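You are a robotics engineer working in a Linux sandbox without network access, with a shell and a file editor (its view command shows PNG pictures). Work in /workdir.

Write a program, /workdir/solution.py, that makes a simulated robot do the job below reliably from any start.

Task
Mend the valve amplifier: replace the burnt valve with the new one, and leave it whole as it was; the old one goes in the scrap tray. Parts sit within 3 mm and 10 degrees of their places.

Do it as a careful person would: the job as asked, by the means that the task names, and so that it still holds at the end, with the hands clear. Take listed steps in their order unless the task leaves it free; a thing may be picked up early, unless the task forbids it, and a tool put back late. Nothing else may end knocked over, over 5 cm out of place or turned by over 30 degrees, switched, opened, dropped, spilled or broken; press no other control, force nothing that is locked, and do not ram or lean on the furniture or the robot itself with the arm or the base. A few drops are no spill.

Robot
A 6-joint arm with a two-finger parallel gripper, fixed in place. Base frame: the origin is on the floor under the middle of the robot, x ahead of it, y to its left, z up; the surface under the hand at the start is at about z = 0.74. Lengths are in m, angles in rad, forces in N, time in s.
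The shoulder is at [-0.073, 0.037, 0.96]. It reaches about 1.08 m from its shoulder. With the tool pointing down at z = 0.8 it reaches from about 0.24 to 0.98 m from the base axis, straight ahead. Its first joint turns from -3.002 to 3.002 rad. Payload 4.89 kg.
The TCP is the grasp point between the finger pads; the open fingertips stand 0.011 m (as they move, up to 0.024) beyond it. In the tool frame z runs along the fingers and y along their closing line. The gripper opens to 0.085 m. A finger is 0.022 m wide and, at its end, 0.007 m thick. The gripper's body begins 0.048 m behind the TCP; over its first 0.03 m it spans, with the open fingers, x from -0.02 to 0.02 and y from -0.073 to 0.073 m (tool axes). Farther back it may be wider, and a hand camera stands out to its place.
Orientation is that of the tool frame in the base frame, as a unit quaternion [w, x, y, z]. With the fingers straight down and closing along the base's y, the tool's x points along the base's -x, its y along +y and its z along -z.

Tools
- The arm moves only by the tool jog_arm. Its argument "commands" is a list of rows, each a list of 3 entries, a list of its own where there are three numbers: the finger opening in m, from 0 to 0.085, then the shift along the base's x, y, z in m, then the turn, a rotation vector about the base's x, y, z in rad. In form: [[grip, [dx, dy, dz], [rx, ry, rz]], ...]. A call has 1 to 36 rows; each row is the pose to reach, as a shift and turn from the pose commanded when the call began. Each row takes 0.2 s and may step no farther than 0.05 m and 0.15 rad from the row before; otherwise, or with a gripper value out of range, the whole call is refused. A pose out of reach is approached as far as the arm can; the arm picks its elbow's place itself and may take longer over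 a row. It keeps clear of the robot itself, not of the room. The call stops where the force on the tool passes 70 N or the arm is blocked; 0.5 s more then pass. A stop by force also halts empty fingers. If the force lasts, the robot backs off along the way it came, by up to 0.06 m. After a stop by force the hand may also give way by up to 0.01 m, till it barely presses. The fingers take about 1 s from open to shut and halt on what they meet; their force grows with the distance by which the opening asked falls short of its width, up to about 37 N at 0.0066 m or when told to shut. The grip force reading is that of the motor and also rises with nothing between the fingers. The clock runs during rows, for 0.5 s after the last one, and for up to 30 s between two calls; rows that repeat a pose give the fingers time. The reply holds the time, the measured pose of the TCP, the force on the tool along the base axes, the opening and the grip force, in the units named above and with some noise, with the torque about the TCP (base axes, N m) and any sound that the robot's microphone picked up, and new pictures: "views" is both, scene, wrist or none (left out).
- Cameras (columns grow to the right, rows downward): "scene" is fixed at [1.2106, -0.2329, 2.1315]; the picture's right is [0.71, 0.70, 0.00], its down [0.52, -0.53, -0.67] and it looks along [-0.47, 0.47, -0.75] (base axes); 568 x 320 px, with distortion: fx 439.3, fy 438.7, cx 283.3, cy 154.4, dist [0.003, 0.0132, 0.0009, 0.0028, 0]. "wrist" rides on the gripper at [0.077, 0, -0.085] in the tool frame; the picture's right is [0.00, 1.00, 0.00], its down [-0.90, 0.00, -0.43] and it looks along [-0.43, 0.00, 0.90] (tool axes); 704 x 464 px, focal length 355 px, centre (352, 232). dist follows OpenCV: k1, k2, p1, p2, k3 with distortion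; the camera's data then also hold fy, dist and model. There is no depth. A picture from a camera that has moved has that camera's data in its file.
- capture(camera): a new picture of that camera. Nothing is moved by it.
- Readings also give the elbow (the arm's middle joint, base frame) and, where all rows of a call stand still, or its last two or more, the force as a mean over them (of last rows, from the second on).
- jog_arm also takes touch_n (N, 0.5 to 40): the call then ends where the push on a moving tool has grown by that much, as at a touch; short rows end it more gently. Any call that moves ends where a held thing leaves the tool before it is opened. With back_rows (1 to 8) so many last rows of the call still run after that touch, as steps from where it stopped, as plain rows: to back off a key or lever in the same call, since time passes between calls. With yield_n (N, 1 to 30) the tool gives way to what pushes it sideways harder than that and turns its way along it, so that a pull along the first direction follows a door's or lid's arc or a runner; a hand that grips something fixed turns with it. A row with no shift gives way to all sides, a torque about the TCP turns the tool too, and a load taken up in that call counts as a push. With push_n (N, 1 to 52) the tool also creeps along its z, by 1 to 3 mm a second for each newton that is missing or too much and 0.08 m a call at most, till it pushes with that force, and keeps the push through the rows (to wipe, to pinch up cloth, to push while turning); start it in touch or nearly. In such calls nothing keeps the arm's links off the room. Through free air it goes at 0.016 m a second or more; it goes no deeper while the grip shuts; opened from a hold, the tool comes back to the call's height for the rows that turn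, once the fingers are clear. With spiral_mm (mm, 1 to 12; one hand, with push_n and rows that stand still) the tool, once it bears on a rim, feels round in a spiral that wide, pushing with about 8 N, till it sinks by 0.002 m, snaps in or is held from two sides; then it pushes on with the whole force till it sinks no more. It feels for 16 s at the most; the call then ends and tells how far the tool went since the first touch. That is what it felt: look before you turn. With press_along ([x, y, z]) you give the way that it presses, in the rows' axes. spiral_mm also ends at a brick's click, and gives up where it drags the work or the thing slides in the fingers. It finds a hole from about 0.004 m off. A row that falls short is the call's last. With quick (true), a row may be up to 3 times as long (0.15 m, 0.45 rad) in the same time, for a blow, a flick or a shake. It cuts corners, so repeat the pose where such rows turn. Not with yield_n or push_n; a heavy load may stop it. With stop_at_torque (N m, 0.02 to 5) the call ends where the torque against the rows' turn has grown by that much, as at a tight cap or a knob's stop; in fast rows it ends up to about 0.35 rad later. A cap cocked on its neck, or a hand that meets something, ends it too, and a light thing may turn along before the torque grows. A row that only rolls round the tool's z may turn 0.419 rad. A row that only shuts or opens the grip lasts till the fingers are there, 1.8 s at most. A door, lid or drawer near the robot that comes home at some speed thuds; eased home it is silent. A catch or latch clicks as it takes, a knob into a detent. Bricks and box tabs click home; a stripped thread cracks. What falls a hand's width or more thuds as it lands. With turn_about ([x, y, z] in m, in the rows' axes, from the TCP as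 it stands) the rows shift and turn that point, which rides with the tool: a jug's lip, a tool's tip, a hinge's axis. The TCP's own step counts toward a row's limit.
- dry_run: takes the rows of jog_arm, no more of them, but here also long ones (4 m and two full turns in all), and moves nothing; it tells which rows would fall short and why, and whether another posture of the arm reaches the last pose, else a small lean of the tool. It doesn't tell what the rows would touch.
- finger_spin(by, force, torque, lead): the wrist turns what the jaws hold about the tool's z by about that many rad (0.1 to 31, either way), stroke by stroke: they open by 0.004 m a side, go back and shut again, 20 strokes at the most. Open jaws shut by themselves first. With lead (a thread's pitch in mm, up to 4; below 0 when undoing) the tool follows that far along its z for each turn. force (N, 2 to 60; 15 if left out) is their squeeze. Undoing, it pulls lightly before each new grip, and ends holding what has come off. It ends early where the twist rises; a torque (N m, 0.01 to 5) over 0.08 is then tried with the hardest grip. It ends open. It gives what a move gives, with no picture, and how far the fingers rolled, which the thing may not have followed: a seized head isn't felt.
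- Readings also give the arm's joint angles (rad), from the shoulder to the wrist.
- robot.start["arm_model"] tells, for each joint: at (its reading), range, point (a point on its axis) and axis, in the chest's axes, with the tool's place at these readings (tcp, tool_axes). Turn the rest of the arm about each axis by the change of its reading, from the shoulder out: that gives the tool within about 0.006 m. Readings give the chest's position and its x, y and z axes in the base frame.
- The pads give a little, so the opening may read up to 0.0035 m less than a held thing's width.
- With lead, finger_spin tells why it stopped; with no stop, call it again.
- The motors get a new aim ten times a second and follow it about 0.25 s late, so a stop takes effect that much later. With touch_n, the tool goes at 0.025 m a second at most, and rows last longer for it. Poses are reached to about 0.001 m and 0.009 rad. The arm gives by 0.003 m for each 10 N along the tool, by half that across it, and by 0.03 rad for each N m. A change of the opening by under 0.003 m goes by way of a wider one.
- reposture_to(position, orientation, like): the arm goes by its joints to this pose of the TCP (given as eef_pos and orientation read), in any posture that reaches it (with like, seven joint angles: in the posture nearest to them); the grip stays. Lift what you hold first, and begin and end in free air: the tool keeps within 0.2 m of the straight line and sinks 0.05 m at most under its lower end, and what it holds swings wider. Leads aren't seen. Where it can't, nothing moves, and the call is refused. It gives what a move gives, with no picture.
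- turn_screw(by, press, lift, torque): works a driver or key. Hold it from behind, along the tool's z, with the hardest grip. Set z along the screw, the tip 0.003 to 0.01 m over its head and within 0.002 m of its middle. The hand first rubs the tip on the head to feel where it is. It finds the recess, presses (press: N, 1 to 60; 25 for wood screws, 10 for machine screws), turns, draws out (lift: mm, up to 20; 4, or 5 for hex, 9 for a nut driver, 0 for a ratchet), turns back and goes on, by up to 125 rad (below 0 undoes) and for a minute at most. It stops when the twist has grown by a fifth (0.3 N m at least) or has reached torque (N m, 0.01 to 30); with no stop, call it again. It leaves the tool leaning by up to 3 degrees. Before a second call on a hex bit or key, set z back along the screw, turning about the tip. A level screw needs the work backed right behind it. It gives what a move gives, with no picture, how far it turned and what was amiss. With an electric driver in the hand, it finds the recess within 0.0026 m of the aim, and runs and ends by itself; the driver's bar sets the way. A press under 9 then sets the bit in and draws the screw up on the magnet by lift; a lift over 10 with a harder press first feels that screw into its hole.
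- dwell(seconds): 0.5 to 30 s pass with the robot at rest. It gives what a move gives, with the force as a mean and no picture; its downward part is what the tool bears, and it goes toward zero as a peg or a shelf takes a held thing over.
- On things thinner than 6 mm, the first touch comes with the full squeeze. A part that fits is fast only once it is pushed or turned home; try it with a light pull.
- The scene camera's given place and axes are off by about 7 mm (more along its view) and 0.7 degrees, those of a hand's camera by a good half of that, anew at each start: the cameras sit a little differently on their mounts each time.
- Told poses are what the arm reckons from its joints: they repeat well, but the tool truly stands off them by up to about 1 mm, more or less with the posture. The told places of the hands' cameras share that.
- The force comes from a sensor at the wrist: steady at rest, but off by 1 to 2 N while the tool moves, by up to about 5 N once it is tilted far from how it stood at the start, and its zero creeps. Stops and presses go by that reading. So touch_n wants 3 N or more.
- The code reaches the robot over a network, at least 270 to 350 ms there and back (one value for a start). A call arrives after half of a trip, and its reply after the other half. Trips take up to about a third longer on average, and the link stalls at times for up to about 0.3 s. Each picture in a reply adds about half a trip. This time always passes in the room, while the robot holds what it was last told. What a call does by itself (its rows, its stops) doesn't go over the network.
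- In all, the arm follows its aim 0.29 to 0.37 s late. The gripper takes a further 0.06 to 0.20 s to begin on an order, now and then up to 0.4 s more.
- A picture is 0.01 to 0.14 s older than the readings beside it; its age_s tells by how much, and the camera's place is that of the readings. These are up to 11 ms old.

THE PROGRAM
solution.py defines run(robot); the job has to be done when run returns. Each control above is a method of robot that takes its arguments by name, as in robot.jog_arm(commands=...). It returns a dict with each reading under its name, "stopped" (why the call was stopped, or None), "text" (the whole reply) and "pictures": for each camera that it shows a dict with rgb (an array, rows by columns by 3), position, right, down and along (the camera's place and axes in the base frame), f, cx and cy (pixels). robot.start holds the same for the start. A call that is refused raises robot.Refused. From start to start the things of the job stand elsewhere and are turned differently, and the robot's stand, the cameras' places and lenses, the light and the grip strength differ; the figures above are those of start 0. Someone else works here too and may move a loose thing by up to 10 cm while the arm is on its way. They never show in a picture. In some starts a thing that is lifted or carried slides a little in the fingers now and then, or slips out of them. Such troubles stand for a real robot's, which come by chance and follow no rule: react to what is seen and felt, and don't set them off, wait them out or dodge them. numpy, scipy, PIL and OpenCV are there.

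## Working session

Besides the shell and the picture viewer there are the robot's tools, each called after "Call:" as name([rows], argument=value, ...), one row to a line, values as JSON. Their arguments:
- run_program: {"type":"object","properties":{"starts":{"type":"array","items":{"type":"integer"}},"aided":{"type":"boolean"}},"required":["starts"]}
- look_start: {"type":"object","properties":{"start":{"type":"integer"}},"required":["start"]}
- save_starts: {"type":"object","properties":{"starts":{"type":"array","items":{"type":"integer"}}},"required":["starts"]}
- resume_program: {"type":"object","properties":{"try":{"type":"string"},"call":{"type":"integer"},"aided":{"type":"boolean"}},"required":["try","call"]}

Start 0 reads:
t: 0.0
eef_pos: [0.0768, 0.5552, 1.1202]
orientation: [0.0, 0.0, 1.0, 0.0]
force: [0.0, 0.0, 0.0]
moment: [0.0, 0.0, 0.0]
gripper_width: 0.0853
grasp_force: 0.1
joint angles: [1.297, 0.112, 0.0, 1.51, 1.623, 1.571, 1.297]
elbow: [0.066, 0.047, 1.3822]
chest position: [-0.0002, 0.0001, 0.9598]
chest axes: [[1.0, -0.0004, 0.0], [0.0004, 1.0, 0.0], [0.0, 0.0, 1.0]]
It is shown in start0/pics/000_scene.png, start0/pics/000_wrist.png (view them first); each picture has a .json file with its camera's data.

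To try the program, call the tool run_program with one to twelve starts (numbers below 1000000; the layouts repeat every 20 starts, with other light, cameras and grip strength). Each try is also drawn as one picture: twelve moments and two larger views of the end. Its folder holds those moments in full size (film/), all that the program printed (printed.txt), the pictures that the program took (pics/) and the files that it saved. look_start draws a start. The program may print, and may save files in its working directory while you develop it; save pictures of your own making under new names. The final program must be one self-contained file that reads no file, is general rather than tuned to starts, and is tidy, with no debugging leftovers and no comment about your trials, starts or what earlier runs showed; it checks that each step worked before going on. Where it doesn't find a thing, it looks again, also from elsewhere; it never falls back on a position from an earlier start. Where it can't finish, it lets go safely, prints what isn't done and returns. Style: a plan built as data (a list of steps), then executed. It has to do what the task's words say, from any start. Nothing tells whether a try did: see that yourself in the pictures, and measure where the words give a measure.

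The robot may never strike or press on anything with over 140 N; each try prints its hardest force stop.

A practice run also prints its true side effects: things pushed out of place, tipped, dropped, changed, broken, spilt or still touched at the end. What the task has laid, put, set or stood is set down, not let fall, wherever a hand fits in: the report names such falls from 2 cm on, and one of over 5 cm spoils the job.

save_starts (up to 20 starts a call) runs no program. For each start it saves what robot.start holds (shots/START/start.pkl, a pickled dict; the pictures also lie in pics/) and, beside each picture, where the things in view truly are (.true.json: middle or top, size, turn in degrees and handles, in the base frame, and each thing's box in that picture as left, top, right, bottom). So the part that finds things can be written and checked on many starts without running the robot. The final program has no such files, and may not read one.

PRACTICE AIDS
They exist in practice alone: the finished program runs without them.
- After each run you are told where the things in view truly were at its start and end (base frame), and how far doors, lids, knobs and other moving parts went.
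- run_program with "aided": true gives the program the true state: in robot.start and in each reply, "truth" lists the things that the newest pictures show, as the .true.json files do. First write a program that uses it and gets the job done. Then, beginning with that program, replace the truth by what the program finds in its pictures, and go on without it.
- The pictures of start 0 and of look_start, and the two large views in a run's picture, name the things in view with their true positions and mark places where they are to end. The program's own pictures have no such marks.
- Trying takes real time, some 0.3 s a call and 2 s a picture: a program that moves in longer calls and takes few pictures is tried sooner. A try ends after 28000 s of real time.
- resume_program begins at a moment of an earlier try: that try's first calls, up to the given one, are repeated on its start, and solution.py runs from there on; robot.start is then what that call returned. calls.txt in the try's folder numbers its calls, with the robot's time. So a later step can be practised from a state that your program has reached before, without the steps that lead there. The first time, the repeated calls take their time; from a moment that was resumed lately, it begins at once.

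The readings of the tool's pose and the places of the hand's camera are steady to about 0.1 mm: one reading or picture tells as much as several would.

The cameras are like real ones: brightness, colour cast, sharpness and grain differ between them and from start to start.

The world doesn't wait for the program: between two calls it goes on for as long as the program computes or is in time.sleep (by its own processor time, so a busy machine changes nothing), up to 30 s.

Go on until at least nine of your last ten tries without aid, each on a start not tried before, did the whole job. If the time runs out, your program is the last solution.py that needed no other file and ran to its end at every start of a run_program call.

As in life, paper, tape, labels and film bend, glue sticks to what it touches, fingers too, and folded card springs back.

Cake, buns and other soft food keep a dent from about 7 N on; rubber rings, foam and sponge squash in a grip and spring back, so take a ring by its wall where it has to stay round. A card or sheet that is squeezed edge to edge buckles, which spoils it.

```bash
cd /workdir; ls -laR . | head -50; cat start0/pics/*.json
```

```text
.:
total 16
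drwxr-xr-x  4 agent agent 4096 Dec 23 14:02 .
drwxr-xr-x 22 root  root  4096 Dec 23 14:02 ..
drwxr-xr-x  2 agent agent 4096 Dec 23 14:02 pics
drwxr-xr-x  3 agent agent 4096 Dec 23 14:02 start0

./pics:
total 8
drwxr-xr-x 2 agent agent 4096 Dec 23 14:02 .
drwxr-xr-x 4 agent agent 4096 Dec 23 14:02 ..

./start0:
total 12
drwxr-xr-x 3 agent agent 4096 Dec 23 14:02 .
drwxr-xr-x 4 agent agent 4096 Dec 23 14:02 ..
drwxr-xr-x 2 agent agent 4096 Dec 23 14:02 pics

./start0/pics:
total 740
drwxr-xr-x 2 agent agent   4096 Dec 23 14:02 .
drwxr-xr-x 3 agent agent   4096 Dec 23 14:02 ..
-rw-r--r-- 1 agent agent    272 Jan  1  1970 000_scene.json
-rw-r--r-- 1 agent agent 243787 Jan  1  1970 000_scene.png
-rw-r--r-- 1 agent agent    195 Jan  1  1970 000_wrist.json
-rw-r--r-- 1 agent agent 492151 Jan  1  1970 000_wrist.png
{"position": [1.2106, -0.2329, 2.1315], "right": [0.7102, 0.704, 0.0], "down": [0.5245, -0.5292, -0.667], "along": [-0.4695, 0.4737, -0.7451], "f": 439.3, "cx": 283.3, "cy": 154.4, "fy": 438.7, "dist": [0.003, 0.0132, 0.0009, 0.0028, 0], "model": "radial", "age_s": 0.053}{"position": [-0.0001, 0.5542, 1.205], "right": [0.0003, 1.0, 0.0005], "down": [0.9023, -0.0006, 0.4311], "along": [0.4311, 0.0003, -0.9023], "f": 355.1, "cx": 352.0, "cy": 232.0, "age_s": 0.026}
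```

View /workdir/start0/pics/000_scene.png

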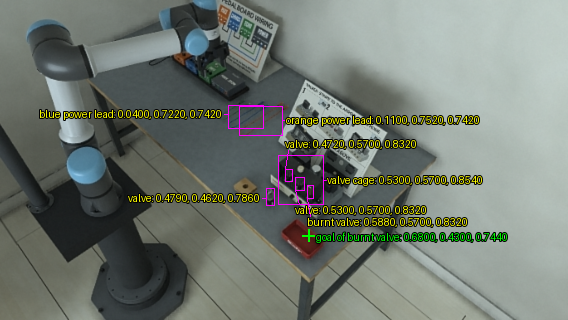

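View /workdir/start0/pics/000_wrist.png

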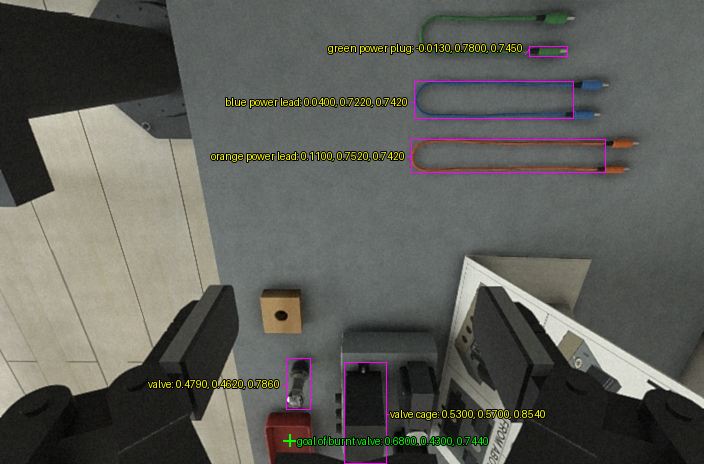

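Call:
save_starts(starts=[0,1,2,3,4,5,6,7,8,9,10,11,12,13,14,15,16,17,18,19])

```text
shots/0: start.pkl, pics/000_scene.true.json, pics/000_wrist.true.json
shots/1: start.pkl, pics/000_scene.true.json, pics/000_wrist.true.json
shots/2: start.pkl, pics/000_scene.true.json, pics/000_wrist.true.json
shots/3: start.pkl, pics/000_scene.true.json, pics/000_wrist.true.json
shots/4: start.pkl, pics/000_scene.true.json, pics/000_wrist.true.json
shots/5: start.pkl, pics/000_scene.true.json, pics/000_wrist.true.json
shots/6: start.pkl, pics/000_scene.true.json, pics/000_wrist.true.json
shots/7: start.pkl, pics/000_scene.true.json, pics/000_wrist.true.json
shots/8: start.pkl, pics/000_scene.true.json, pics/000_wrist.true.json
shots/9: start.pkl, pics/000_scene.true.json, pics/000_wrist.true.json
shots/10: start.pkl, pics/000_scene.true.json, pics/000_wrist.true.json
shots/11: start.pkl, pics/000_scene.true.json, pics/000_wrist.true.json
shots/12: start.pkl, pics/000_scene.true.json, pics/000_wrist.true.json
shots/13: start.pkl, pics/000_scene.true.json, pics/000_wrist.true.json
shots/14: start.pkl, pics/000_scene.true.json, pics/000_wrist.true.json
shots/15: start.pkl, pics/000_scene.true.json, pics/000_wrist.true.json
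shots/16: start.pkl, pics/000_scene.true.json, pics/000_wrist.true.json
shots/17: start.pkl, pics/000_scene.true.json, pics/000_wrist.true.json
shots/18: start.pkl, pics/000_scene.true.json, pics/000_wrist.true.json
shots/19: start.pkl, pics/000_scene.true.json, pics/000_wrist.true.json
```

```bash
cd /workdir; ls -R shots | head -30; cat shots/0/pics/*.true.json; nproc; free -g; python3 -c "import cv2,scipy,numpy;print(cv2.__version__,scipy.__version__,numpy.__version__)"; pip list 2>/dev/null
```

```text
shots:
0
1
10
11
12
13
14
15
16
17
18
19
2
3
4
5
6
7
8
9

shots/0:
pics
start.pkl

shots/0/pics:
000_scene.json
000_scene.png
000_scene.true.json
{"time_s": 0.0, "things": [{"name": "valve", "centre": [0.472, 0.57, 0.832], "size": [0.032, 0.032, 0.092], "yaw": 0.0, "tilt": 0, "foot_top_z": [0.786, 0.878], "box": [285, 169, 292, 181]}, {"name": "valve", "centre": [0.53, 0.57, 0.832], "size": [0.032, 0.032, 0.092], "yaw": 0.0, "tilt": 0, "foot_top_z": [0.786, 0.878], "box": [295, 177, 304, 190]}, {"name": "valve", "centre": [0.479, 0.462, 0.786], "size": [0.032, 0.032, 0.092], "yaw": 72.0, "tilt": 0, "foot_top_z": [0.74, 0.832], "box": [266, 188, 274, 205]}, {"name": "valve cage", "centre": [0.53, 0.57, 0.854], "size": [0.213, 0.056, 0.116], "yaw": 0.0, "tilt": 0, "foot_top_z": [0.796, 0.912], "box": [278, 155, 323, 204]}, {"name": "burnt valve", "centre": [0.588, 0.57, 0.832], "size": [0.032, 0.032, 0.092], "yaw": 0.0, "tilt": 0, "foot_top_z": [0.786, 0.878], "box": [307, 185, 313, 198]}, {"name": "scrap", "top": [0.68, 0.43, 0.744], "size": [0.134, 0.079], "yaw": 0.0}, {"name": "blue power lead", "centre": [0.04, 0.722, 0.742], "corners": [[0.027, 0.636, 0.742], [0.054, 0.637, 0.742], [0.057, 0.82, 0.745], [0.023, 0.82, 0.745]], "top_z": 0.745, "box": [228, 105, 263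, 128]}, {"name": "orange power lead", "centre": [0.11, 0.752, 0.742], "corners": [[0.099, 0.636, 0.742], [0.122, 0.635, 0.742], [0.127, 0.88, 0.745], [0.093, 0.88, 0.745]], "top_z": 0.745, "box": [239, 106, 282, 135]}, {"name": "green power plug", "centre": [-0.013, 0.78, 0.745], "size": [0.01, 0.01, 0.044], "yaw": 0.0, "tilt": 90, "foot_top_z": [0.739, 0.751]}]}{"time_s": 0.0, "things": [{"name": "valve", "centre": [0.472, 0.57, 0.832], "size": [0.032, 0.032, 0.092], "yaw": 0.0, "tilt": 0, "foot_top_z": [0.786, 0.878]}, {"name": "valve", "centre": [0.53, 0.57, 0.832], "size": [0.032, 0.032, 0.092], "yaw": 0.0, "tilt": 0, "foot_top_z": [0.786, 0.878]}, {"name": "valve", "centre": [0.479, 0.462, 0.786], "size": [0.032, 0.032, 0.092], "yaw": 72.0, "tilt": 0, "foot_top_z": [0.74, 0.832], "box": [286, 358, 310, 409]}, {"name": "valve cage", "centre": [0.53, 0.57, 0.854], "size": [0.213, 0.056, 0.116], "yaw": 0.0, "tilt": 0, "foot_top_z": [0.796, 0.912], "box": [344, 362, 386, 463]}, {"name": "burnt valve", "centre": [0.588, 0.57, 0.832], "size": [0.032, 0.032, 0.092], "yaw": 0.0, "tilt": 0, "foot_top_z": [0.786, 0.878]}, {"name": "scrap", "top": [0.68, 0.43, 0.744], "size": [0.134, 0.079], "yaw": 0.0}, {"name": "blue power lead", "centre": [0.04, 0.722, 0.742], "corners": [[0.027, 0.636, 0.742], [0.054, 0.637, 0.742], [0.057, 0.82, 0.745], [0.023, 0.82, 0.745]], "top_z": 0.745, "box": [414, 81, 573, 118]}, {"name": "orange power lead", "centre": [0.11, 0.752, 0.742], "corners": [[0.099, 0.636, 0.742], [0.122, 0.635, 0.742], [0.127, 0.88, 0.745], [0.093, 0.88, 0.745]], "top_z": 0.745, "box": [411, 139, 605, 172]}, {"name": "green power plug", "centre": [-0.013, 0.78, 0.745], "size": [0.01, 0.01, 0.044], "yaw": 0.0, "tilt": 90, "foot_top_z": [0.739, 0.751], "box": [529, 46, 567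, 56]}]}2
               total        used        free      shared  buff/cache   available
Mem:               3           0           3           0           0           3
Swap:              0           0           0
4.12.0 1.16.1 2.3.5
```

```bash
cd /workdir; cat > /tmp/a.py <<'E'
import pickle, json, numpy as np
from PIL import Image
np.set_printoptions(precision=4,suppress=True)
for s in range(20):
    d=pickle.load(open(f'shots/{s}/start.pkl','rb'))
    if s==0:
        for k,v in d.items():
            if k!='pictures': print(k,v)
        print({k:v for k,v in d['pictures']['scene'].items() if k!='rgb'})
    print('---',s,d['eef_pos'],d['orientation'],d['pictures']['scene']['position'],d['pictures']['scene']['f'],d['pictures']['wrist']['f'],d['pictures']['wrist']['rgb'].shape,d['pictures']['wrist'].get('dist'))
    t=json.load(open(f'shots/{s}/pics/000_scene.true.json'))
    for x in t['things']:
        if 'power' in x['name']: continue
        print('   ',x['name'],x.get('centre',x.get('top')),x.get('size'),x.get('yaw'),x.get('foot_top_z'))
for cam,n in (('scene',3),('wrist',3)):
  for b in range(0,20,9):
    ims=[Image.open(f'shots/{s}/pics/000_{cam}.png') for s in range(b,min(20,b+9))]
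    w,h=ims[0].size
    M=Image.new('RGB',(w*3,h*3))
    for i,im in enumerate(ims): M.paste(im,(i%3*w,i//3*h))
    M.save(f'/tmp/m_{cam}_{b}.png')
E
python3 /tmp/a.py
```

```text
stopped None
text t: 0.0
eef_pos: [0.0768, 0.5552, 1.1202]
orientation: [0.0, 0.0, 1.0, 0.0]
force: [0.0, 0.0, 0.0]
moment: [0.0, 0.0, 0.0]
gripper_width: 0.0853
grasp_force: 0.1
joint angles: [1.297, 0.112, 0.0, 1.51, 1.623, 1.571, 1.297]
elbow: [0.066, 0.047, 1.3822]
chest position: [-0.0002, 0.0001, 0.9598]
chest axes: [[1.0, -0.0004, 0.0], [0.0004, 1.0, 0.0], [0.0, 0.0, 1.0]]
t 0.0
eef_pos [0.0768, 0.5552, 1.1202]
orientation [0.0, 0.0, 1.0, 0.0]
force [0.0, 0.0, 0.0]
moment [0.0, 0.0, 0.0]
gripper_width 0.0853
grasp_force 0.1
joint angles [1.297, 0.112, 0.0, 1.51, 1.623, 1.571, 1.297]
elbow [0.066, 0.047, 1.3822]
chest position [-0.0002, 0.0001, 0.9598]
chest axes [[1.0, -0.0004, 0.0], [0.0004, 1.0, 0.0], [0.0, 0.0, 1.0]]
arm_model {'at': [1.29713, 0.1117, 0.0, 1.51041, 1.62246, 1.57062, 1.2973], 'range': [[-2.96706, 2.96706], [-1.65806, 1.95477], [0.0, 0.0], [0.03491, 2.86234], [-1.15192, 4.76475], [-2.96706, 2.96706], [-3.05433, 3.05433]], 'point': [[0.06, 0.0, 0.0], [-0.0729, 0.0373, 0.0], [-0.0729, 0.0373, 0.0], [0.0661, 0.0475, 0.4224], [0.1719, 0.4244, 0.4022], [0.0496, 0.4587, 0.4022], [0.0766, 0.555, 0.3022]], 'axis': [[0.0, 0.0, 1.0], [-0.9628, 0.2703, 0.0], [0.0, 0.0, 0.0], [-0.9628, 0.2703, 0.0], [0.9628, -0.2703, 0.0], [-0.2703, -0.9628, -0.0002], [-0.0001, 0.0002, -1.0]], 'slides': [False, False, False, False, False, False, False], 'tcp': [0.0766, 0.5551, 0.1602], 'tool_axes': [[-1.0, 0.0001, 0.0001], [0.0001, 1.0, 0.0002], [-0.0001, 0.0002, -1.0]]}
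{'position': array([ 1.2106, -0.2329,  2.1315]), 'right': array([0.7102, 0.704 , 0.    ]), 'down': array([ 0.5245, -0.5292, -0.667 ]), 'along': array([-0.4695,  0.4737, -0.7451]), 'f': 439.3, 'cx': 283.3, 'cy': 154.4, 'fy': 438.7, 'dist': array([0.003 , 0.0132, 0.0009, 0.0028, 0.    ]), 'model': 'radial', 'age_s': 0.053}
--- 0 [0.0768, 0.5552, 1.1202] [0.0, 0.0, 1.0, 0.0] [ 1.2106 -0.2329  2.1315] 439.3 355.1 (464, 704, 3) None
    valve [0.472, 0.57, 0.832] [0.032, 0.032, 0.092] 0.0 [0.786, 0.878]
    valve [0.53, 0.57, 0.832] [0.032, 0.032, 0.092] 0.0 [0.786, 0.878]
    valve [0.479, 0.462, 0.786] [0.032, 0.032, 0.092] 72.0 [0.74, 0.832]
    valve cage [0.53, 0.57, 0.854] [0.213, 0.056, 0.116] 0.0 [0.796, 0.912]
    burnt valve [0.588, 0.57, 0.832] [0.032, 0.032, 0.092] 0.0 [0.786, 0.878]
    scrap [0.68, 0.43, 0.744] [0.134, 0.079] 0.0 None
--- 1 [0.1023, 0.4519, 1.044] [0.001, 0.0, 1.0, 0.001] [0.3797 0.1107 1.7529] 431.8 355.1 (464, 704, 3) None
    valve [0.372, 0.47, 0.832] [0.032, 0.032, 0.092] 0.0 [0.786, 0.878]
    valve [0.43, 0.47, 0.832] [0.032, 0.032, 0.092] 0.0 [0.786, 0.878]
    valve [0.379, 0.292, 0.755] [0.032, 0.032, 0.092] 49.0 [0.735, 0.776]
    valve cage [0.43, 0.47, 0.854] [0.213, 0.056, 0.116] 0.0 [0.796, 0.912]
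    burnt valve [0.488, 0.47, 0.832] [0.032, 0.032, 0.092] 0.0 [0.786, 0.878]
    scrap [0.58, 0.33, 0.744] [0.134, 0.079] 0.0 None
    valve stand [0.292, 0.349, 0.752] [0.07, 0.06, 0.024] 32.0 [0.74, 0.764]
    amplifier chassis [0.43, 0.504, 0.799] [0.25, 0.163, 0.118] 0.0 [0.74, 0.858]
--- 2 [0.4195, 0.2957, 1.1084] [0.0, 0.001, 1.0, 0.0] [0.9057 0.215  1.5767] 434.5 355.1 (464, 704, 3) None
    valve [0.422, 0.62, 0.832] [0.032, 0.032, 0.092] 0.0 [0.786, 0.878]
    valve [0.48, 0.62, 0.832] [0.032, 0.032, 0.092] 0.0 [0.786, 0.878]
    valve [0.434, 0.533, 0.786] [0.032, 0.032, 0.092] 28.0 [0.74, 0.832]
    valve cage [0.48, 0.62, 0.854] [0.213, 0.056, 0.116] 0.0 [0.796, 0.912]
    burnt valve [0.538, 0.62, 0.832] [0.032, 0.032, 0.092] 0.0 [0.786, 0.878]
    scrap [0.63, 0.48, 0.744] [0.134, 0.079] 0.0 None
    valve stand [0.31, 0.49, 0.752] [0.07, 0.06, 0.024] 0.0 [0.74, 0.764]
--- 3 [0.3339, 0.4038, 1.0626] [0.0, 0.001, 1.0, 0.0] [1.1791 0.266  1.4419] 418.6 355.1 (464, 704, 3) None
    valve [0.522, 0.57, 0.832] [0.032, 0.032, 0.092] 0.0 [0.786, 0.878]
    valve [0.58, 0.57, 0.832] [0.032, 0.032, 0.092] 0.0 [0.786, 0.878]
    valve [0.536, 0.48, 0.786] [0.032, 0.032, 0.092] 177.0 [0.74, 0.832]
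    valve cage [0.58, 0.57, 0.854] [0.213, 0.056, 0.116] 0.0 [0.796, 0.912]
    burnt valve [0.638, 0.57, 0.832] [0.032, 0.032, 0.092] 0.0 [0.786, 0.878]
    scrap [0.73, 0.43, 0.744] [0.134, 0.079] 0.0 None
    valve stand [0.41, 0.44, 0.752] [0.07, 0.06, 0.024] 0.0 [0.74, 0.764]
    amplifier chassis [0.58, 0.603, 0.799] [0.25, 0.163, 0.118] 0.0 [0.74, 0.858]
--- 4 [0.2336, 0.4363, 1.0506] [-0.001, 0.0, 1.0, -0.002] [0.9505 0.2297 1.5319] 434.1 355.1 (464, 704, 3) None
    valve [0.422, 0.62, 0.832] [0.032, 0.032, 0.092] 0.0 [0.786, 0.878]
    valve [0.48, 0.62, 0.832] [0.032, 0.032, 0.092] 0.0 [0.786, 0.878]
    valve [0.442, 0.53, 0.755] [0.032, 0.032, 0.092] -70.0 [0.735, 0.776]
    valve cage [0.48, 0.62, 0.854] [0.213, 0.056, 0.116] 0.0 [0.796, 0.912]
    burnt valve [0.538, 0.62, 0.832] [0.032, 0.032, 0.092] 0.0 [0.786, 0.878]
    scrap [0.63, 0.48, 0.744] [0.134, 0.079] 0.0 None
    valve stand [0.384, 0.474, 0.752] [0.07, 0.06, 0.024] -8.0 [0.74, 0.764]
    amplifier chassis [0.48, 0.654, 0.799] [0.25, 0.163, 0.118] 0.0 [0.74, 0.858]
--- 5 [0.2766, 0.5578, 1.0598] [-0.001, 0.0, 1.0, 0.0] [1.0359 0.0528 1.4742] 439.3 355.1 (464, 704, 3) None
    valve [0.572, 0.57, 0.832] [0.032, 0.032, 0.092] 0.0 [0.786, 0.878]
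    valve [0.63, 0.57, 0.832] [0.032, 0.032, 0.092] 0.0 [0.786, 0.878]
    valve [0.556, 0.433, 0.786] [0.032, 0.032, 0.092] -32.0 [0.74, 0.832]
    valve cage [0.63, 0.57, 0.854] [0.213, 0.056, 0.116] 0.0 [0.796, 0.912]
    burnt valve [0.688, 0.57, 0.832] [0.032, 0.032, 0.092] 0.0 [0.786, 0.878]
    scrap [0.645, 0.426, 0.744] [0.134, 0.079] 95.0 None
    valve stand [0.46, 0.44, 0.752] [0.07, 0.06, 0.024] 0.0 [0.74, 0.764]
--- 6 [0.1023, 0.4519, 1.0887] [0.0, 0.0, 1.0, 0.0] [0.8419 0.1363 1.5557] 340.1 355.1 (464, 704, 3) None
    valve [0.422, 0.52, 0.832] [0.032, 0.032, 0.092] 0.0 [0.786, 0.878]
    valve [0.48, 0.52, 0.832] [0.032, 0.032, 0.092] 0.0 [0.786, 0.878]
    valve [0.228, 0.379, 0.786] [0.032, 0.032, 0.092] -123.0 [0.74, 0.832]
    valve cage [0.48, 0.52, 0.854] [0.213, 0.056, 0.116] 0.0 [0.796, 0.912]
    burnt valve [0.538, 0.52, 0.832] [0.032, 0.032, 0.092] 0.0 [0.786, 0.878]
    scrap [0.63, 0.38, 0.744] [0.134, 0.079] 0.0 None
    valve stand [0.31, 0.39, 0.752] [0.07, 0.06, 0.024] 0.0 [0.74, 0.764]
--- 7 [0.5045, 0.3425, 1.0542] [0.0, 0.0, 1.0, 0.0] [ 1.3105 -0.0565  1.6417] 439.3 355.1 (464, 704, 3) None
    valve [0.422, 0.47, 0.832] [0.032, 0.032, 0.092] 0.0 [0.786, 0.878]
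    valve [0.48, 0.47, 0.832] [0.032, 0.032, 0.092] 0.0 [0.786, 0.878]
    valve [0.506, 0.365, 0.786] [0.032, 0.032, 0.092] 44.0 [0.74, 0.832]
    valve cage [0.48, 0.47, 0.854] [0.213, 0.056, 0.116] 0.0 [0.796, 0.912]
    burnt valve [0.538, 0.47, 0.832] [0.032, 0.032, 0.092] 0.0 [0.786, 0.878]
    scrap [0.63, 0.33, 0.744] [0.134, 0.079] 0.0 None
    amplifier chassis [0.48, 0.503, 0.799] [0.25, 0.163, 0.118] 0.0 [0.74, 0.858]
    scrap tray [0.63, 0.33, 0.756] [0.14, 0.085, 0.032] 0.0 [0.74, 0.772]
    valve stand [0.31, 0.34, 0.752] [0.07, 0.06, 0.024] 0.0 [0.74, 0.764]
--- 8 [0.5602, 0.0192, 1.0634] [0.001, 0.0, 1.0, 0.0] [1.142  0.0791 1.49  ] 439.3 355.1 (464, 704, 3) None
    valve [0.472, 0.57, 0.832] [0.032, 0.032, 0.092] 0.0 [0.786, 0.878]
    valve [0.53, 0.57, 0.832] [0.032, 0.032, 0.092] 0.0 [0.786, 0.878]
    valve [0.279, 0.527, 0.786] [0.032, 0.032, 0.092] -175.0 [0.74, 0.832]
    valve cage [0.53, 0.57, 0.854] [0.213, 0.056, 0.116] 0.0 [0.796, 0.912]
    burnt valve [0.588, 0.57, 0.832] [0.032, 0.032, 0.092] 0.0 [0.786, 0.878]
    scrap [0.68, 0.43, 0.744] [0.134, 0.079] 0.0 None
--- 9 [0.5326, 0.1753, 1.0404] [0.001, 0.001, 1.0, -0.001] [1.155  0.1541 1.4768] 439.3 355.1 (464, 704, 3) None
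    valve [0.522, 0.62, 0.832] [0.032, 0.032, 0.092] 0.0 [0.786, 0.878]
    valve [0.58, 0.62, 0.832] [0.032, 0.032, 0.092] 0.0 [0.786, 0.878]
    valve [0.488, 0.473, 0.786] [0.032, 0.032, 0.092] 143.0 [0.74, 0.832]
    valve cage [0.58, 0.62, 0.854] [0.213, 0.056, 0.116] 0.0 [0.796, 0.912]
    burnt valve [0.638, 0.62, 0.832] [0.032, 0.032, 0.092] 0.0 [0.786, 0.878]
    scrap [0.73, 0.48, 0.744] [0.134, 0.079] 0.0 None
    valve stand [0.41, 0.49, 0.752] [0.07, 0.06, 0.024] 0.0 [0.74, 0.764]
--- 10 [0.0979, 0.4424, 1.1035] [0.0, 0.0, 1.0, 0.0] [ 0.8327 -0.0107  1.4375] 439.3 355.1 (464, 704, 3) None
    valve [0.472, 0.57, 0.832] [0.032, 0.032, 0.092] 0.0 [0.786, 0.878]
    valve [0.53, 0.57, 0.832] [0.032, 0.032, 0.092] 0.0 [0.786, 0.878]
    valve [0.248, 0.532, 0.786] [0.032, 0.032, 0.092] -142.0 [0.74, 0.832]
    valve cage [0.53, 0.57, 0.854] [0.213, 0.056, 0.116] 0.0 [0.796, 0.912]
    burnt valve [0.588, 0.57, 0.832] [0.032, 0.032, 0.092] 0.0 [0.786, 0.878]
    scrap [0.549, 0.444, 0.744] [0.134, 0.079] 8.0 None
    valve stand [0.36, 0.44, 0.752] [0.07, 0.06, 0.024] 0.0 [0.74, 0.764]
--- 11 [0.5488, 0.1162, 1.0179] [0.0, 0.0, 1.0, 0.0] [ 1.136  -0.0384  1.6739] 439.3 355.1 (464, 704, 3) None
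    valve [0.372, 0.57, 0.832] [0.032, 0.032, 0.092] 0.0 [0.786, 0.878]
    valve [0.43, 0.57, 0.832] [0.032, 0.032, 0.092] 0.0 [0.786, 0.878]
    valve [0.143, 0.405, 0.786] [0.032, 0.032, 0.092] -156.0 [0.74, 0.832]
    valve cage [0.43, 0.57, 0.854] [0.213, 0.056, 0.116] 0.0 [0.796, 0.912]
    burnt valve [0.488, 0.57, 0.832] [0.032, 0.032, 0.092] 0.0 [0.786, 0.878]
    scrap [0.48, 0.452, 0.744] [0.134, 0.079] -174.0 None
    scrap tray [0.48, 0.452, 0.756] [0.14, 0.085, 0.032] -174.0 [0.74, 0.772]
--- 12 [0.2865, 0.3257, 1.0844] [0.001, 0.0, 1.0, 0.0] [0.9682 0.2134 1.4805] 439.3 355.1 (464, 704, 3) None
    valve [0.372, 0.67, 0.832] [0.032, 0.032, 0.092] 0.0 [0.786, 0.878]
    valve [0.43, 0.67, 0.832] [0.032, 0.032, 0.092] 0.0 [0.786, 0.878]
    valve [0.416, 0.524, 0.786] [0.032, 0.032, 0.092] -143.0 [0.74, 0.832]
    valve cage [0.43, 0.67, 0.854] [0.213, 0.056, 0.116] 0.0 [0.796, 0.912]
    burnt valve [0.488, 0.67, 0.832] [0.032, 0.032, 0.092] 0.0 [0.786, 0.878]
    scrap [0.58, 0.53, 0.744] [0.134, 0.079] 0.0 None
    valve stand [0.26, 0.54, 0.752] [0.07, 0.06, 0.024] 0.0 [0.74, 0.764]
--- 13 [0.1539, 0.524, 1.1125] [0.0, 0.001, 1.0, -0.001] [1.0653 0.0152 1.8996] 439.3 355.1 (464, 704, 3) None
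    valve [0.472, 0.52, 0.832] [0.032, 0.032, 0.092] 0.0 [0.786, 0.878]
    valve [0.53, 0.52, 0.832] [0.032, 0.032, 0.092] 0.0 [0.786, 0.878]
    valve [0.293, 0.477, 0.786] [0.032, 0.032, 0.092] 75.0 [0.74, 0.832]
    valve cage [0.53, 0.52, 0.854] [0.213, 0.056, 0.116] 0.0 [0.796, 0.912]
    burnt valve [0.588, 0.52, 0.832] [0.032, 0.032, 0.092] 0.0 [0.786, 0.878]
    scrap [0.503, 0.377, 0.744] [0.134, 0.079] -132.0 None
    valve stand [0.36, 0.39, 0.752] [0.07, 0.06, 0.024] 0.0 [0.74, 0.764]
--- 14 [0.5191, 0.3578, 1.0927] [-0.001, 0.001, 1.0, 0.0] [0.1152 0.2031 1.5674] 439.3 355.1 (464, 704, 3) None
    valve [0.422, 0.67, 0.832] [0.032, 0.032, 0.092] 0.0 [0.786, 0.878]
    valve [0.48, 0.67, 0.832] [0.032, 0.032, 0.092] 0.0 [0.786, 0.878]
    valve [0.459, 0.561, 0.786] [0.032, 0.032, 0.092] 79.0 [0.74, 0.832]
    valve cage [0.48, 0.67, 0.854] [0.213, 0.056, 0.116] 0.0 [0.796, 0.912]
    burnt valve [0.538, 0.67, 0.832] [0.032, 0.032, 0.092] 0.0 [0.786, 0.878]
    scrap [0.63, 0.53, 0.744] [0.134, 0.079] 0.0 None
    scrap tray [0.63, 0.53, 0.756] [0.14, 0.085, 0.032] 0.0 [0.74, 0.772]
    valve stand [0.31, 0.54, 0.752] [0.07, 0.06, 0.024] 0.0 [0.74, 0.764]
--- 15 [0.44, 0.4342, 1.1] [0.0, 0.0, 1.0, 0.0] [0.6977 0.2148 1.7194] 333.9 355.1 (464, 704, 3) None
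    valve [0.472, 0.52, 0.832] [0.032, 0.032, 0.092] 0.0 [0.786, 0.878]
    valve [0.53, 0.52, 0.832] [0.032, 0.032, 0.092] 0.0 [0.786, 0.878]
    valve [0.373, 0.591, 0.756] [0.032, 0.032, 0.092] 154.0 [0.732, 0.78]
    valve cage [0.53, 0.52, 0.854] [0.213, 0.056, 0.116] 0.0 [0.796, 0.912]
    burnt valve [0.588, 0.52, 0.832] [0.032, 0.032, 0.092] 0.0 [0.786, 0.878]
    scrap [0.68, 0.38, 0.744] [0.134, 0.079] 0.0 None
    amplifier chassis [0.53, 0.553, 0.799] [0.25, 0.163, 0.118] 0.0 [0.74, 0.858]
    valve stand [0.312, 0.507, 0.752] [0.07, 0.06, 0.024] -25.0 [0.74, 0.764]
    leaflet [0.477, 0.767, 0.873] [0.42, 0.193, 0.265] -3.0 [0.74, 1.005]
    scrap tray [0.68, 0.38, 0.756] [0.14, 0.085, 0.032] 0.0 [0.74, 0.772]
--- 16 [0.0782, 0.6083, 1.0382] [0.0, 0.0, 1.0, 0.0] [0.9767 0.2986 1.5874] 422.1 355.1 (464, 704, 3) None
    valve [0.522, 0.67, 0.832] [0.032, 0.032, 0.092] 0.0 [0.786, 0.878]
    valve [0.58, 0.67, 0.832] [0.032, 0.032, 0.092] 0.0 [0.786, 0.878]
    valve [0.283, 0.6, 0.786] [0.032, 0.032, 0.092] -38.0 [0.74, 0.832]
    valve cage [0.58, 0.67, 0.854] [0.213, 0.056, 0.116] 0.0 [0.796, 0.912]
    burnt valve [0.638, 0.67, 0.832] [0.032, 0.032, 0.092] 0.0 [0.786, 0.878]
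    scrap [0.59, 0.523, 0.744] [0.134, 0.079] -96.0 None
    valve stand [0.41, 0.54, 0.752] [0.07, 0.06, 0.024] 0.0 [0.74, 0.764]
--- 17 [0.5514, 0.0522, 1.1204] [0.001, 0.001, 1.0, 0.0] [ 0.0929 -0.2168  1.3945] 439.3 355.1 (464, 704, 3) None
    valve [0.522, 0.52, 0.832] [0.032, 0.032, 0.092] 0.0 [0.786, 0.878]
    valve [0.58, 0.52, 0.832] [0.032, 0.032, 0.092] 0.0 [0.786, 0.878]
    valve [0.309, 0.466, 0.786] [0.032, 0.032, 0.092] -139.0 [0.74, 0.832]
    valve cage [0.58, 0.52, 0.854] [0.213, 0.056, 0.116] 0.0 [0.796, 0.912]
    burnt valve [0.638, 0.52, 0.832] [0.032, 0.032, 0.092] 0.0 [0.786, 0.878]
    scrap [0.73, 0.38, 0.744] [0.134, 0.079] 0.0 None
--- 18 [0.1103, 0.5167, 1.022] [0.0, 0.0, 1.0, 0.0] [0.9213 0.2183 1.4877] 418.5 355.1 (464, 704, 3) None
    valve [0.372, 0.62, 0.832] [0.032, 0.032, 0.092] 0.0 [0.786, 0.878]
    valve [0.43, 0.62, 0.832] [0.032, 0.032, 0.092] 0.0 [0.786, 0.878]
    valve [0.172, 0.525, 0.786] [0.032, 0.032, 0.092] -61.0 [0.74, 0.832]
    valve cage [0.43, 0.62, 0.854] [0.213, 0.056, 0.116] 0.0 [0.796, 0.912]
    burnt valve [0.488, 0.62, 0.832] [0.032, 0.032, 0.092] 0.0 [0.786, 0.878]
    scrap [0.58, 0.48, 0.744] [0.134, 0.079] 0.0 None
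    valve stand [0.26, 0.49, 0.752] [0.07, 0.06, 0.024] 0.0 [0.74, 0.764]
    amplifier chassis [0.43, 0.653, 0.799] [0.25, 0.163, 0.118] 0.0 [0.74, 0.858]
--- 19 [0.4869, 0.2551, 1.1122] [0.001, -0.001, 1.0, 0.0] [1.3939 0.0472 1.6396] 439.3 355.1 (464, 704, 3) None
    valve [0.522, 0.62, 0.832] [0.032, 0.032, 0.092] 0.0 [0.786, 0.878]
    valve [0.58, 0.62, 0.832] [0.032, 0.032, 0.092] 0.0 [0.786, 0.878]
    valve [0.499, 0.51, 0.786] [0.032, 0.032, 0.092] 124.0 [0.74, 0.832]
    valve cage [0.58, 0.62, 0.854] [0.213, 0.056, 0.116] 0.0 [0.796, 0.912]
    burnt valve [0.638, 0.62, 0.832] [0.032, 0.032, 0.092] 0.0 [0.786, 0.878]
    scrap [0.73, 0.48, 0.744] [0.134, 0.079] 0.0 None
    valve stand [0.41, 0.49, 0.752] [0.07, 0.06, 0.024] 0.0 [0.74, 0.764]
```

View /tmp/m_scene_0.png

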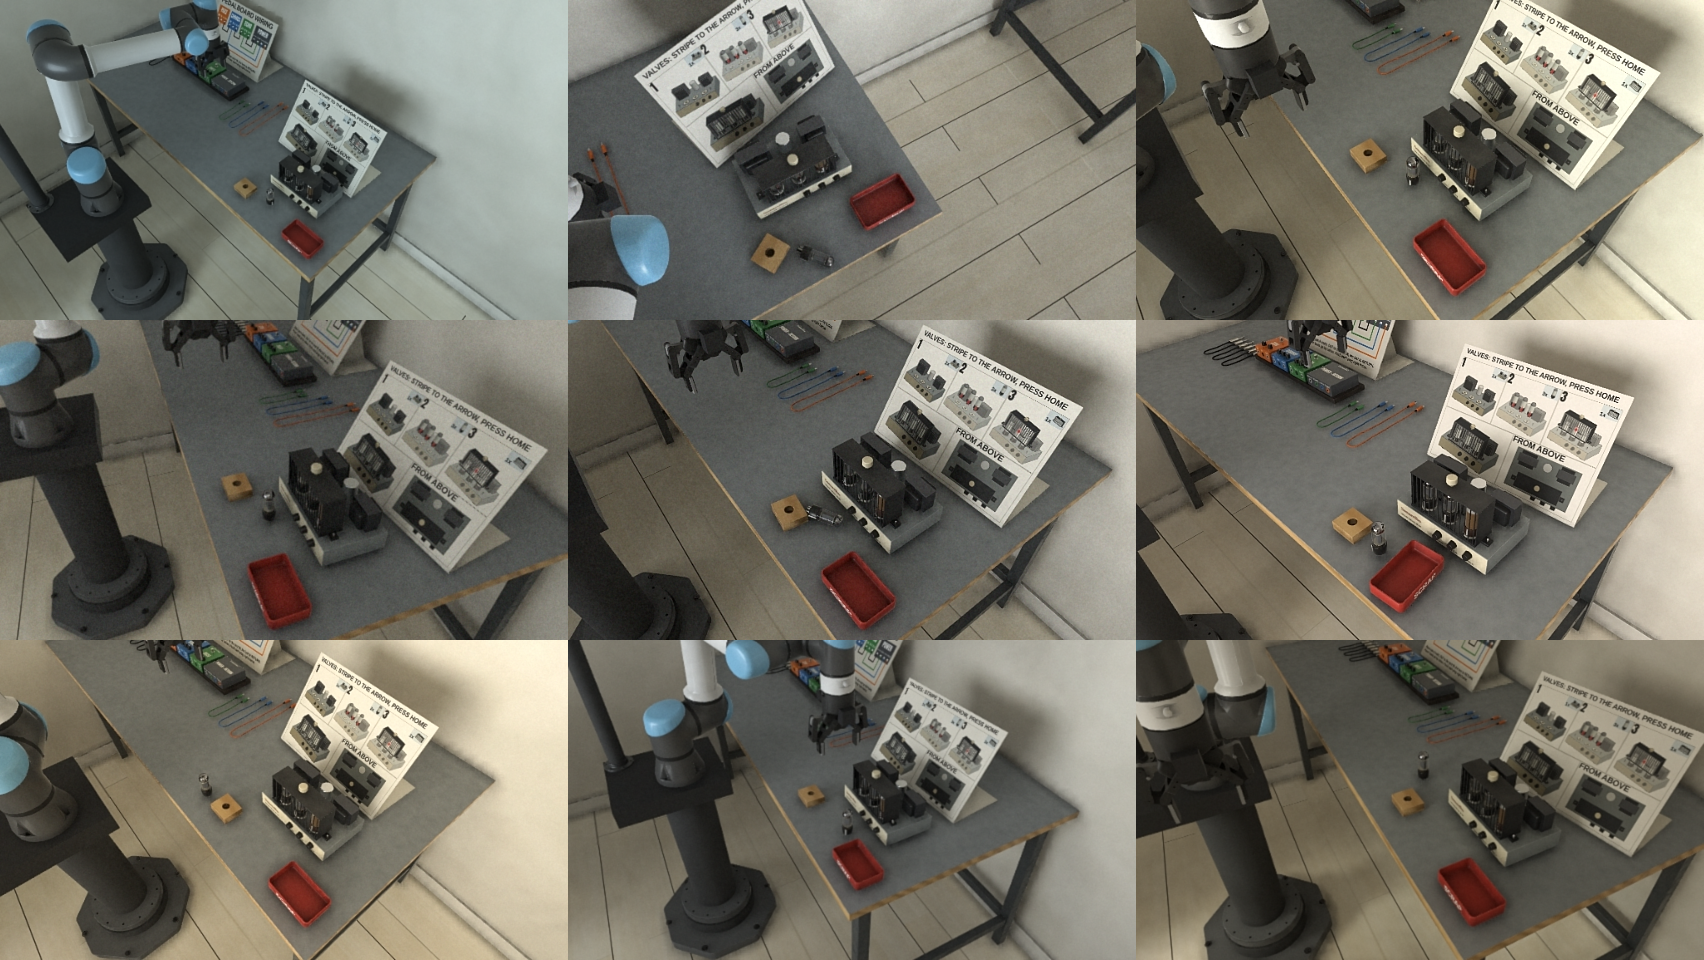

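View /tmp/m_scene_9.png

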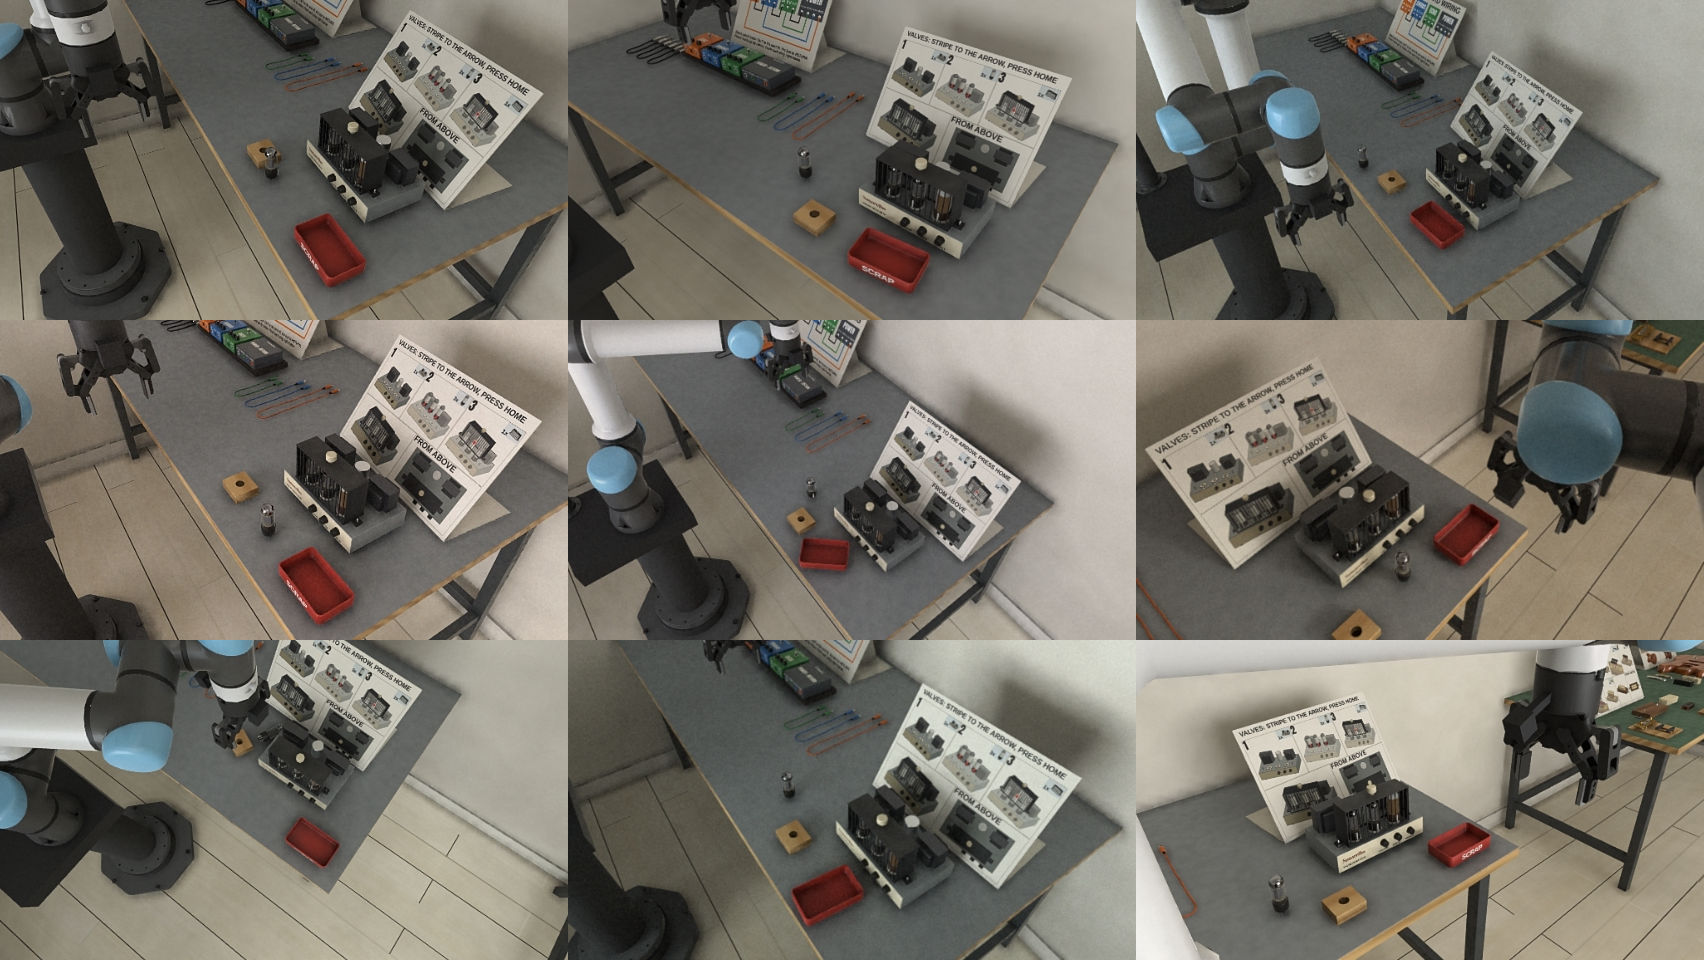

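```bash
cd /workdir; cat > /tmp/a.py <<'E'
import pickle, json, numpy as np
for s in range(20):
    d=pickle.load(open(f'shots/{s}/start.pkl','rb'))
    print(s,d['joint angles'],d['chest position'],d['chest axes'][0], d['arm_model']['point'][0])
for s in (1,4,15):
    t=json.load(open(f'shots/{s}/pics/000_scene.true.json'))
    for x in t['things']:
        if 'power' in x['name']: continue
        if x['name'] in('valve','valve stand'): print(s,x)
E
python3 /tmp/a.py
```

```text
0 [1.297, 0.112, 0.0, 1.51, 1.623, 1.571, 1.297] [-0.0002, 0.0001, 0.9598] [1.0, -0.0004, 0.0] [0.06, 0.0, 0.0]
1 [1.178, -0.11, 0.0, 1.93, 1.822, 1.571, 1.178] [0.0, 0.0001, 0.96] [1.0, 0.0, 0.0] [0.06, 0.0, 0.0]
2 [0.396, -0.105, 0.0, 1.759, 1.653, 1.571, 0.398] [0.0, 0.0001, 0.9601] [1.0, -0.0004, 0.0] [0.06, 0.0, 0.0]
3 [0.696, -0.035, 0.0, 1.81, 1.777, 1.571, 0.698] [0.0, -0.0002, 0.96] [1.0, -0.0004, 0.0] [0.06, 0.0, 0.0]
4 [0.904, -0.072, 0.0, 1.876, 1.801, 1.573, 0.902] [0.0001, -0.0002, 0.96] [1.0, 0.0, 0.0] [0.06, 0.0, 0.0]
5 [0.974, 0.234, 0.0, 1.522, 1.754, 1.571, 0.974] [-0.0, -0.0, 0.96] [1.0, -0.0004, 0.0] [0.06, 0.0, 0.0]
6 [1.178, -0.129, 0.0, 1.831, 1.702, 1.571, 1.178] [0.0001, 0.0, 0.9601] [1.0, 0.0, 0.0] [0.06, 0.0, 0.0]
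7 [0.415, 0.147, 0.0, 1.641, 1.787, 1.571, 0.415] [-0.0, -0.0, 0.96] [1.0, -0.0004, 0.0] [0.06, 0.0, 0.0]
8 [-0.232, -0.005, 0.0, 1.78, 1.777, 1.571, -0.232] [-0.0002, -0.0, 0.9599] [1.0, 0.0, 0.0] [0.06, 0.0, 0.0]
9 [0.087, 0.017, 0.0, 1.819, 1.836, 1.573, 0.089] [-0.0, -0.0001, 0.9601] [1.0, -0.0004, 0.0] [0.06, 0.0, 0.0]
10 [1.178, -0.159, 0.0, 1.817, 1.658, 1.571, 1.178] [0.0, -0.0, 0.96] [1.0, 0.0, 0.0] [0.06, 0.0, 0.0]
11 [-0.037, 0.03, 0.0, 1.866, 1.895, 1.571, -0.037] [-0.0, 0.0, 0.9598] [1.0, 0.0, 0.0] [0.06, 0.0, 0.0]
12 [0.62, -0.278, 0.0, 1.957, 1.681, 1.571, 0.62] [0.0001, -0.0001, 0.9601] [1.0, -0.0004, 0.0] [0.06, 0.0, 0.0]
13 [1.14, 0.058, 0.0, 1.588, 1.644, 1.571, 1.14] [-0.0, -0.0, 0.9599] [1.0, -0.0004, 0.0] [0.06, 0.0, 0.0]
14 [0.431, 0.182, 0.0, 1.499, 1.679, 1.571, 0.431] [-0.0001, -0.0, 0.9601] [1.0, -0.0004, 0.0] [0.06, 0.0, 0.0]
15 [0.618, 0.168, 0.0, 1.497, 1.665, 1.571, 0.618] [-0.0002, 0.0, 0.9601] [1.0, -0.0004, 0.0] [0.06, 0.0, 0.0]
16 [1.319, 0.267, 0.0, 1.536, 1.803, 1.571, 1.319] [0.0002, -0.0, 0.96] [1.0, -0.0004, 0.0] [0.06, 0.0, 0.0]
17 [-0.169, -0.038, 0.0, 1.665, 1.63, 1.569, -0.168] [-0.0001, 0.0001, 0.9601] [1.0, -0.0004, 0.0] [0.06, 0.0, 0.0]
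18 [1.213, 0.066, 0.0, 1.815, 1.881, 1.571, 1.213] [0.0, -0.0001, 0.9599] [1.0, -0.0004, 0.0] [0.06, 0.0, 0.0]
19 [0.267, -0.028, 0.0, 1.677, 1.649, 1.571, 0.265] [0.0, -0.0002, 0.96] [1.0, 0.0, 0.0] [0.06, 0.0, 0.0]
1 {'name': 'valve', 'centre': [0.372, 0.47, 0.832], 'size': [0.032, 0.032, 0.092], 'yaw': 0.0, 'tilt': 0, 'foot_top_z': [0.786, 0.878], 'box': [201, 182, 215, 193]}
1 {'name': 'valve', 'centre': [0.43, 0.47, 0.832], 'size': [0.032, 0.032, 0.092], 'yaw': 0.0, 'tilt': 0, 'foot_top_z': [0.786, 0.878], 'box': [224, 171, 237, 183]}
1 {'name': 'valve', 'centre': [0.379, 0.292, 0.755], 'size': [0.032, 0.032, 0.092], 'yaw': 49.0, 'tilt': 92, 'foot_top_z': [0.735, 0.776], 'box': [229, 245, 267, 268]}
1 {'name': 'valve stand', 'centre': [0.292, 0.349, 0.752], 'size': [0.07, 0.06, 0.024], 'yaw': 32.0, 'tilt': 0, 'foot_top_z': [0.74, 0.764], 'box': [182, 233, 222, 274]}
4 {'name': 'valve', 'centre': [0.422, 0.62, 0.832], 'size': [0.032, 0.032, 0.092], 'yaw': 0.0, 'tilt': 0, 'foot_top_z': [0.786, 0.878], 'box': [276, 141, 288, 164]}
4 {'name': 'valve', 'centre': [0.48, 0.62, 0.832], 'size': [0.032, 0.032, 0.092], 'yaw': 0.0, 'tilt': 0, 'foot_top_z': [0.786, 0.878], 'box': [291, 158, 306, 180]}
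4 {'name': 'valve', 'centre': [0.442, 0.53, 0.755], 'size': [0.032, 0.032, 0.092], 'yaw': -70.0, 'tilt': 92, 'foot_top_z': [0.735, 0.776], 'box': [238, 184, 276, 208]}
4 {'name': 'valve stand', 'centre': [0.384, 0.474, 0.752], 'size': [0.07, 0.06, 0.024], 'yaw': -8.0, 'tilt': 0, 'foot_top_z': [0.74, 0.764], 'box': [203, 174, 240, 212]}
15 {'name': 'valve', 'centre': [0.472, 0.52, 0.832], 'size': [0.032, 0.032, 0.092], 'yaw': 0.0, 'tilt': 0, 'foot_top_z': [0.786, 0.878], 'box': [277, 117, 287, 126]}
15 {'name': 'valve', 'centre': [0.53, 0.52, 0.832], 'size': [0.032, 0.032, 0.092], 'yaw': 0.0, 'tilt': 0, 'foot_top_z': [0.786, 0.878], 'box': [294, 129, 303, 137]}
15 {'name': 'valve', 'centre': [0.373, 0.591, 0.756], 'size': [0.032, 0.032, 0.092], 'yaw': 154.0, 'tilt': 92, 'foot_top_z': [0.732, 0.78], 'box': [258, 85, 283, 102]}
15 {'name': 'valve stand', 'centre': [0.312, 0.507, 0.752], 'size': [0.07, 0.06, 0.024], 'yaw': -25.0, 'tilt': 0, 'foot_top_z': [0.74, 0.764], 'box': [229, 89, 253, 117]}
```

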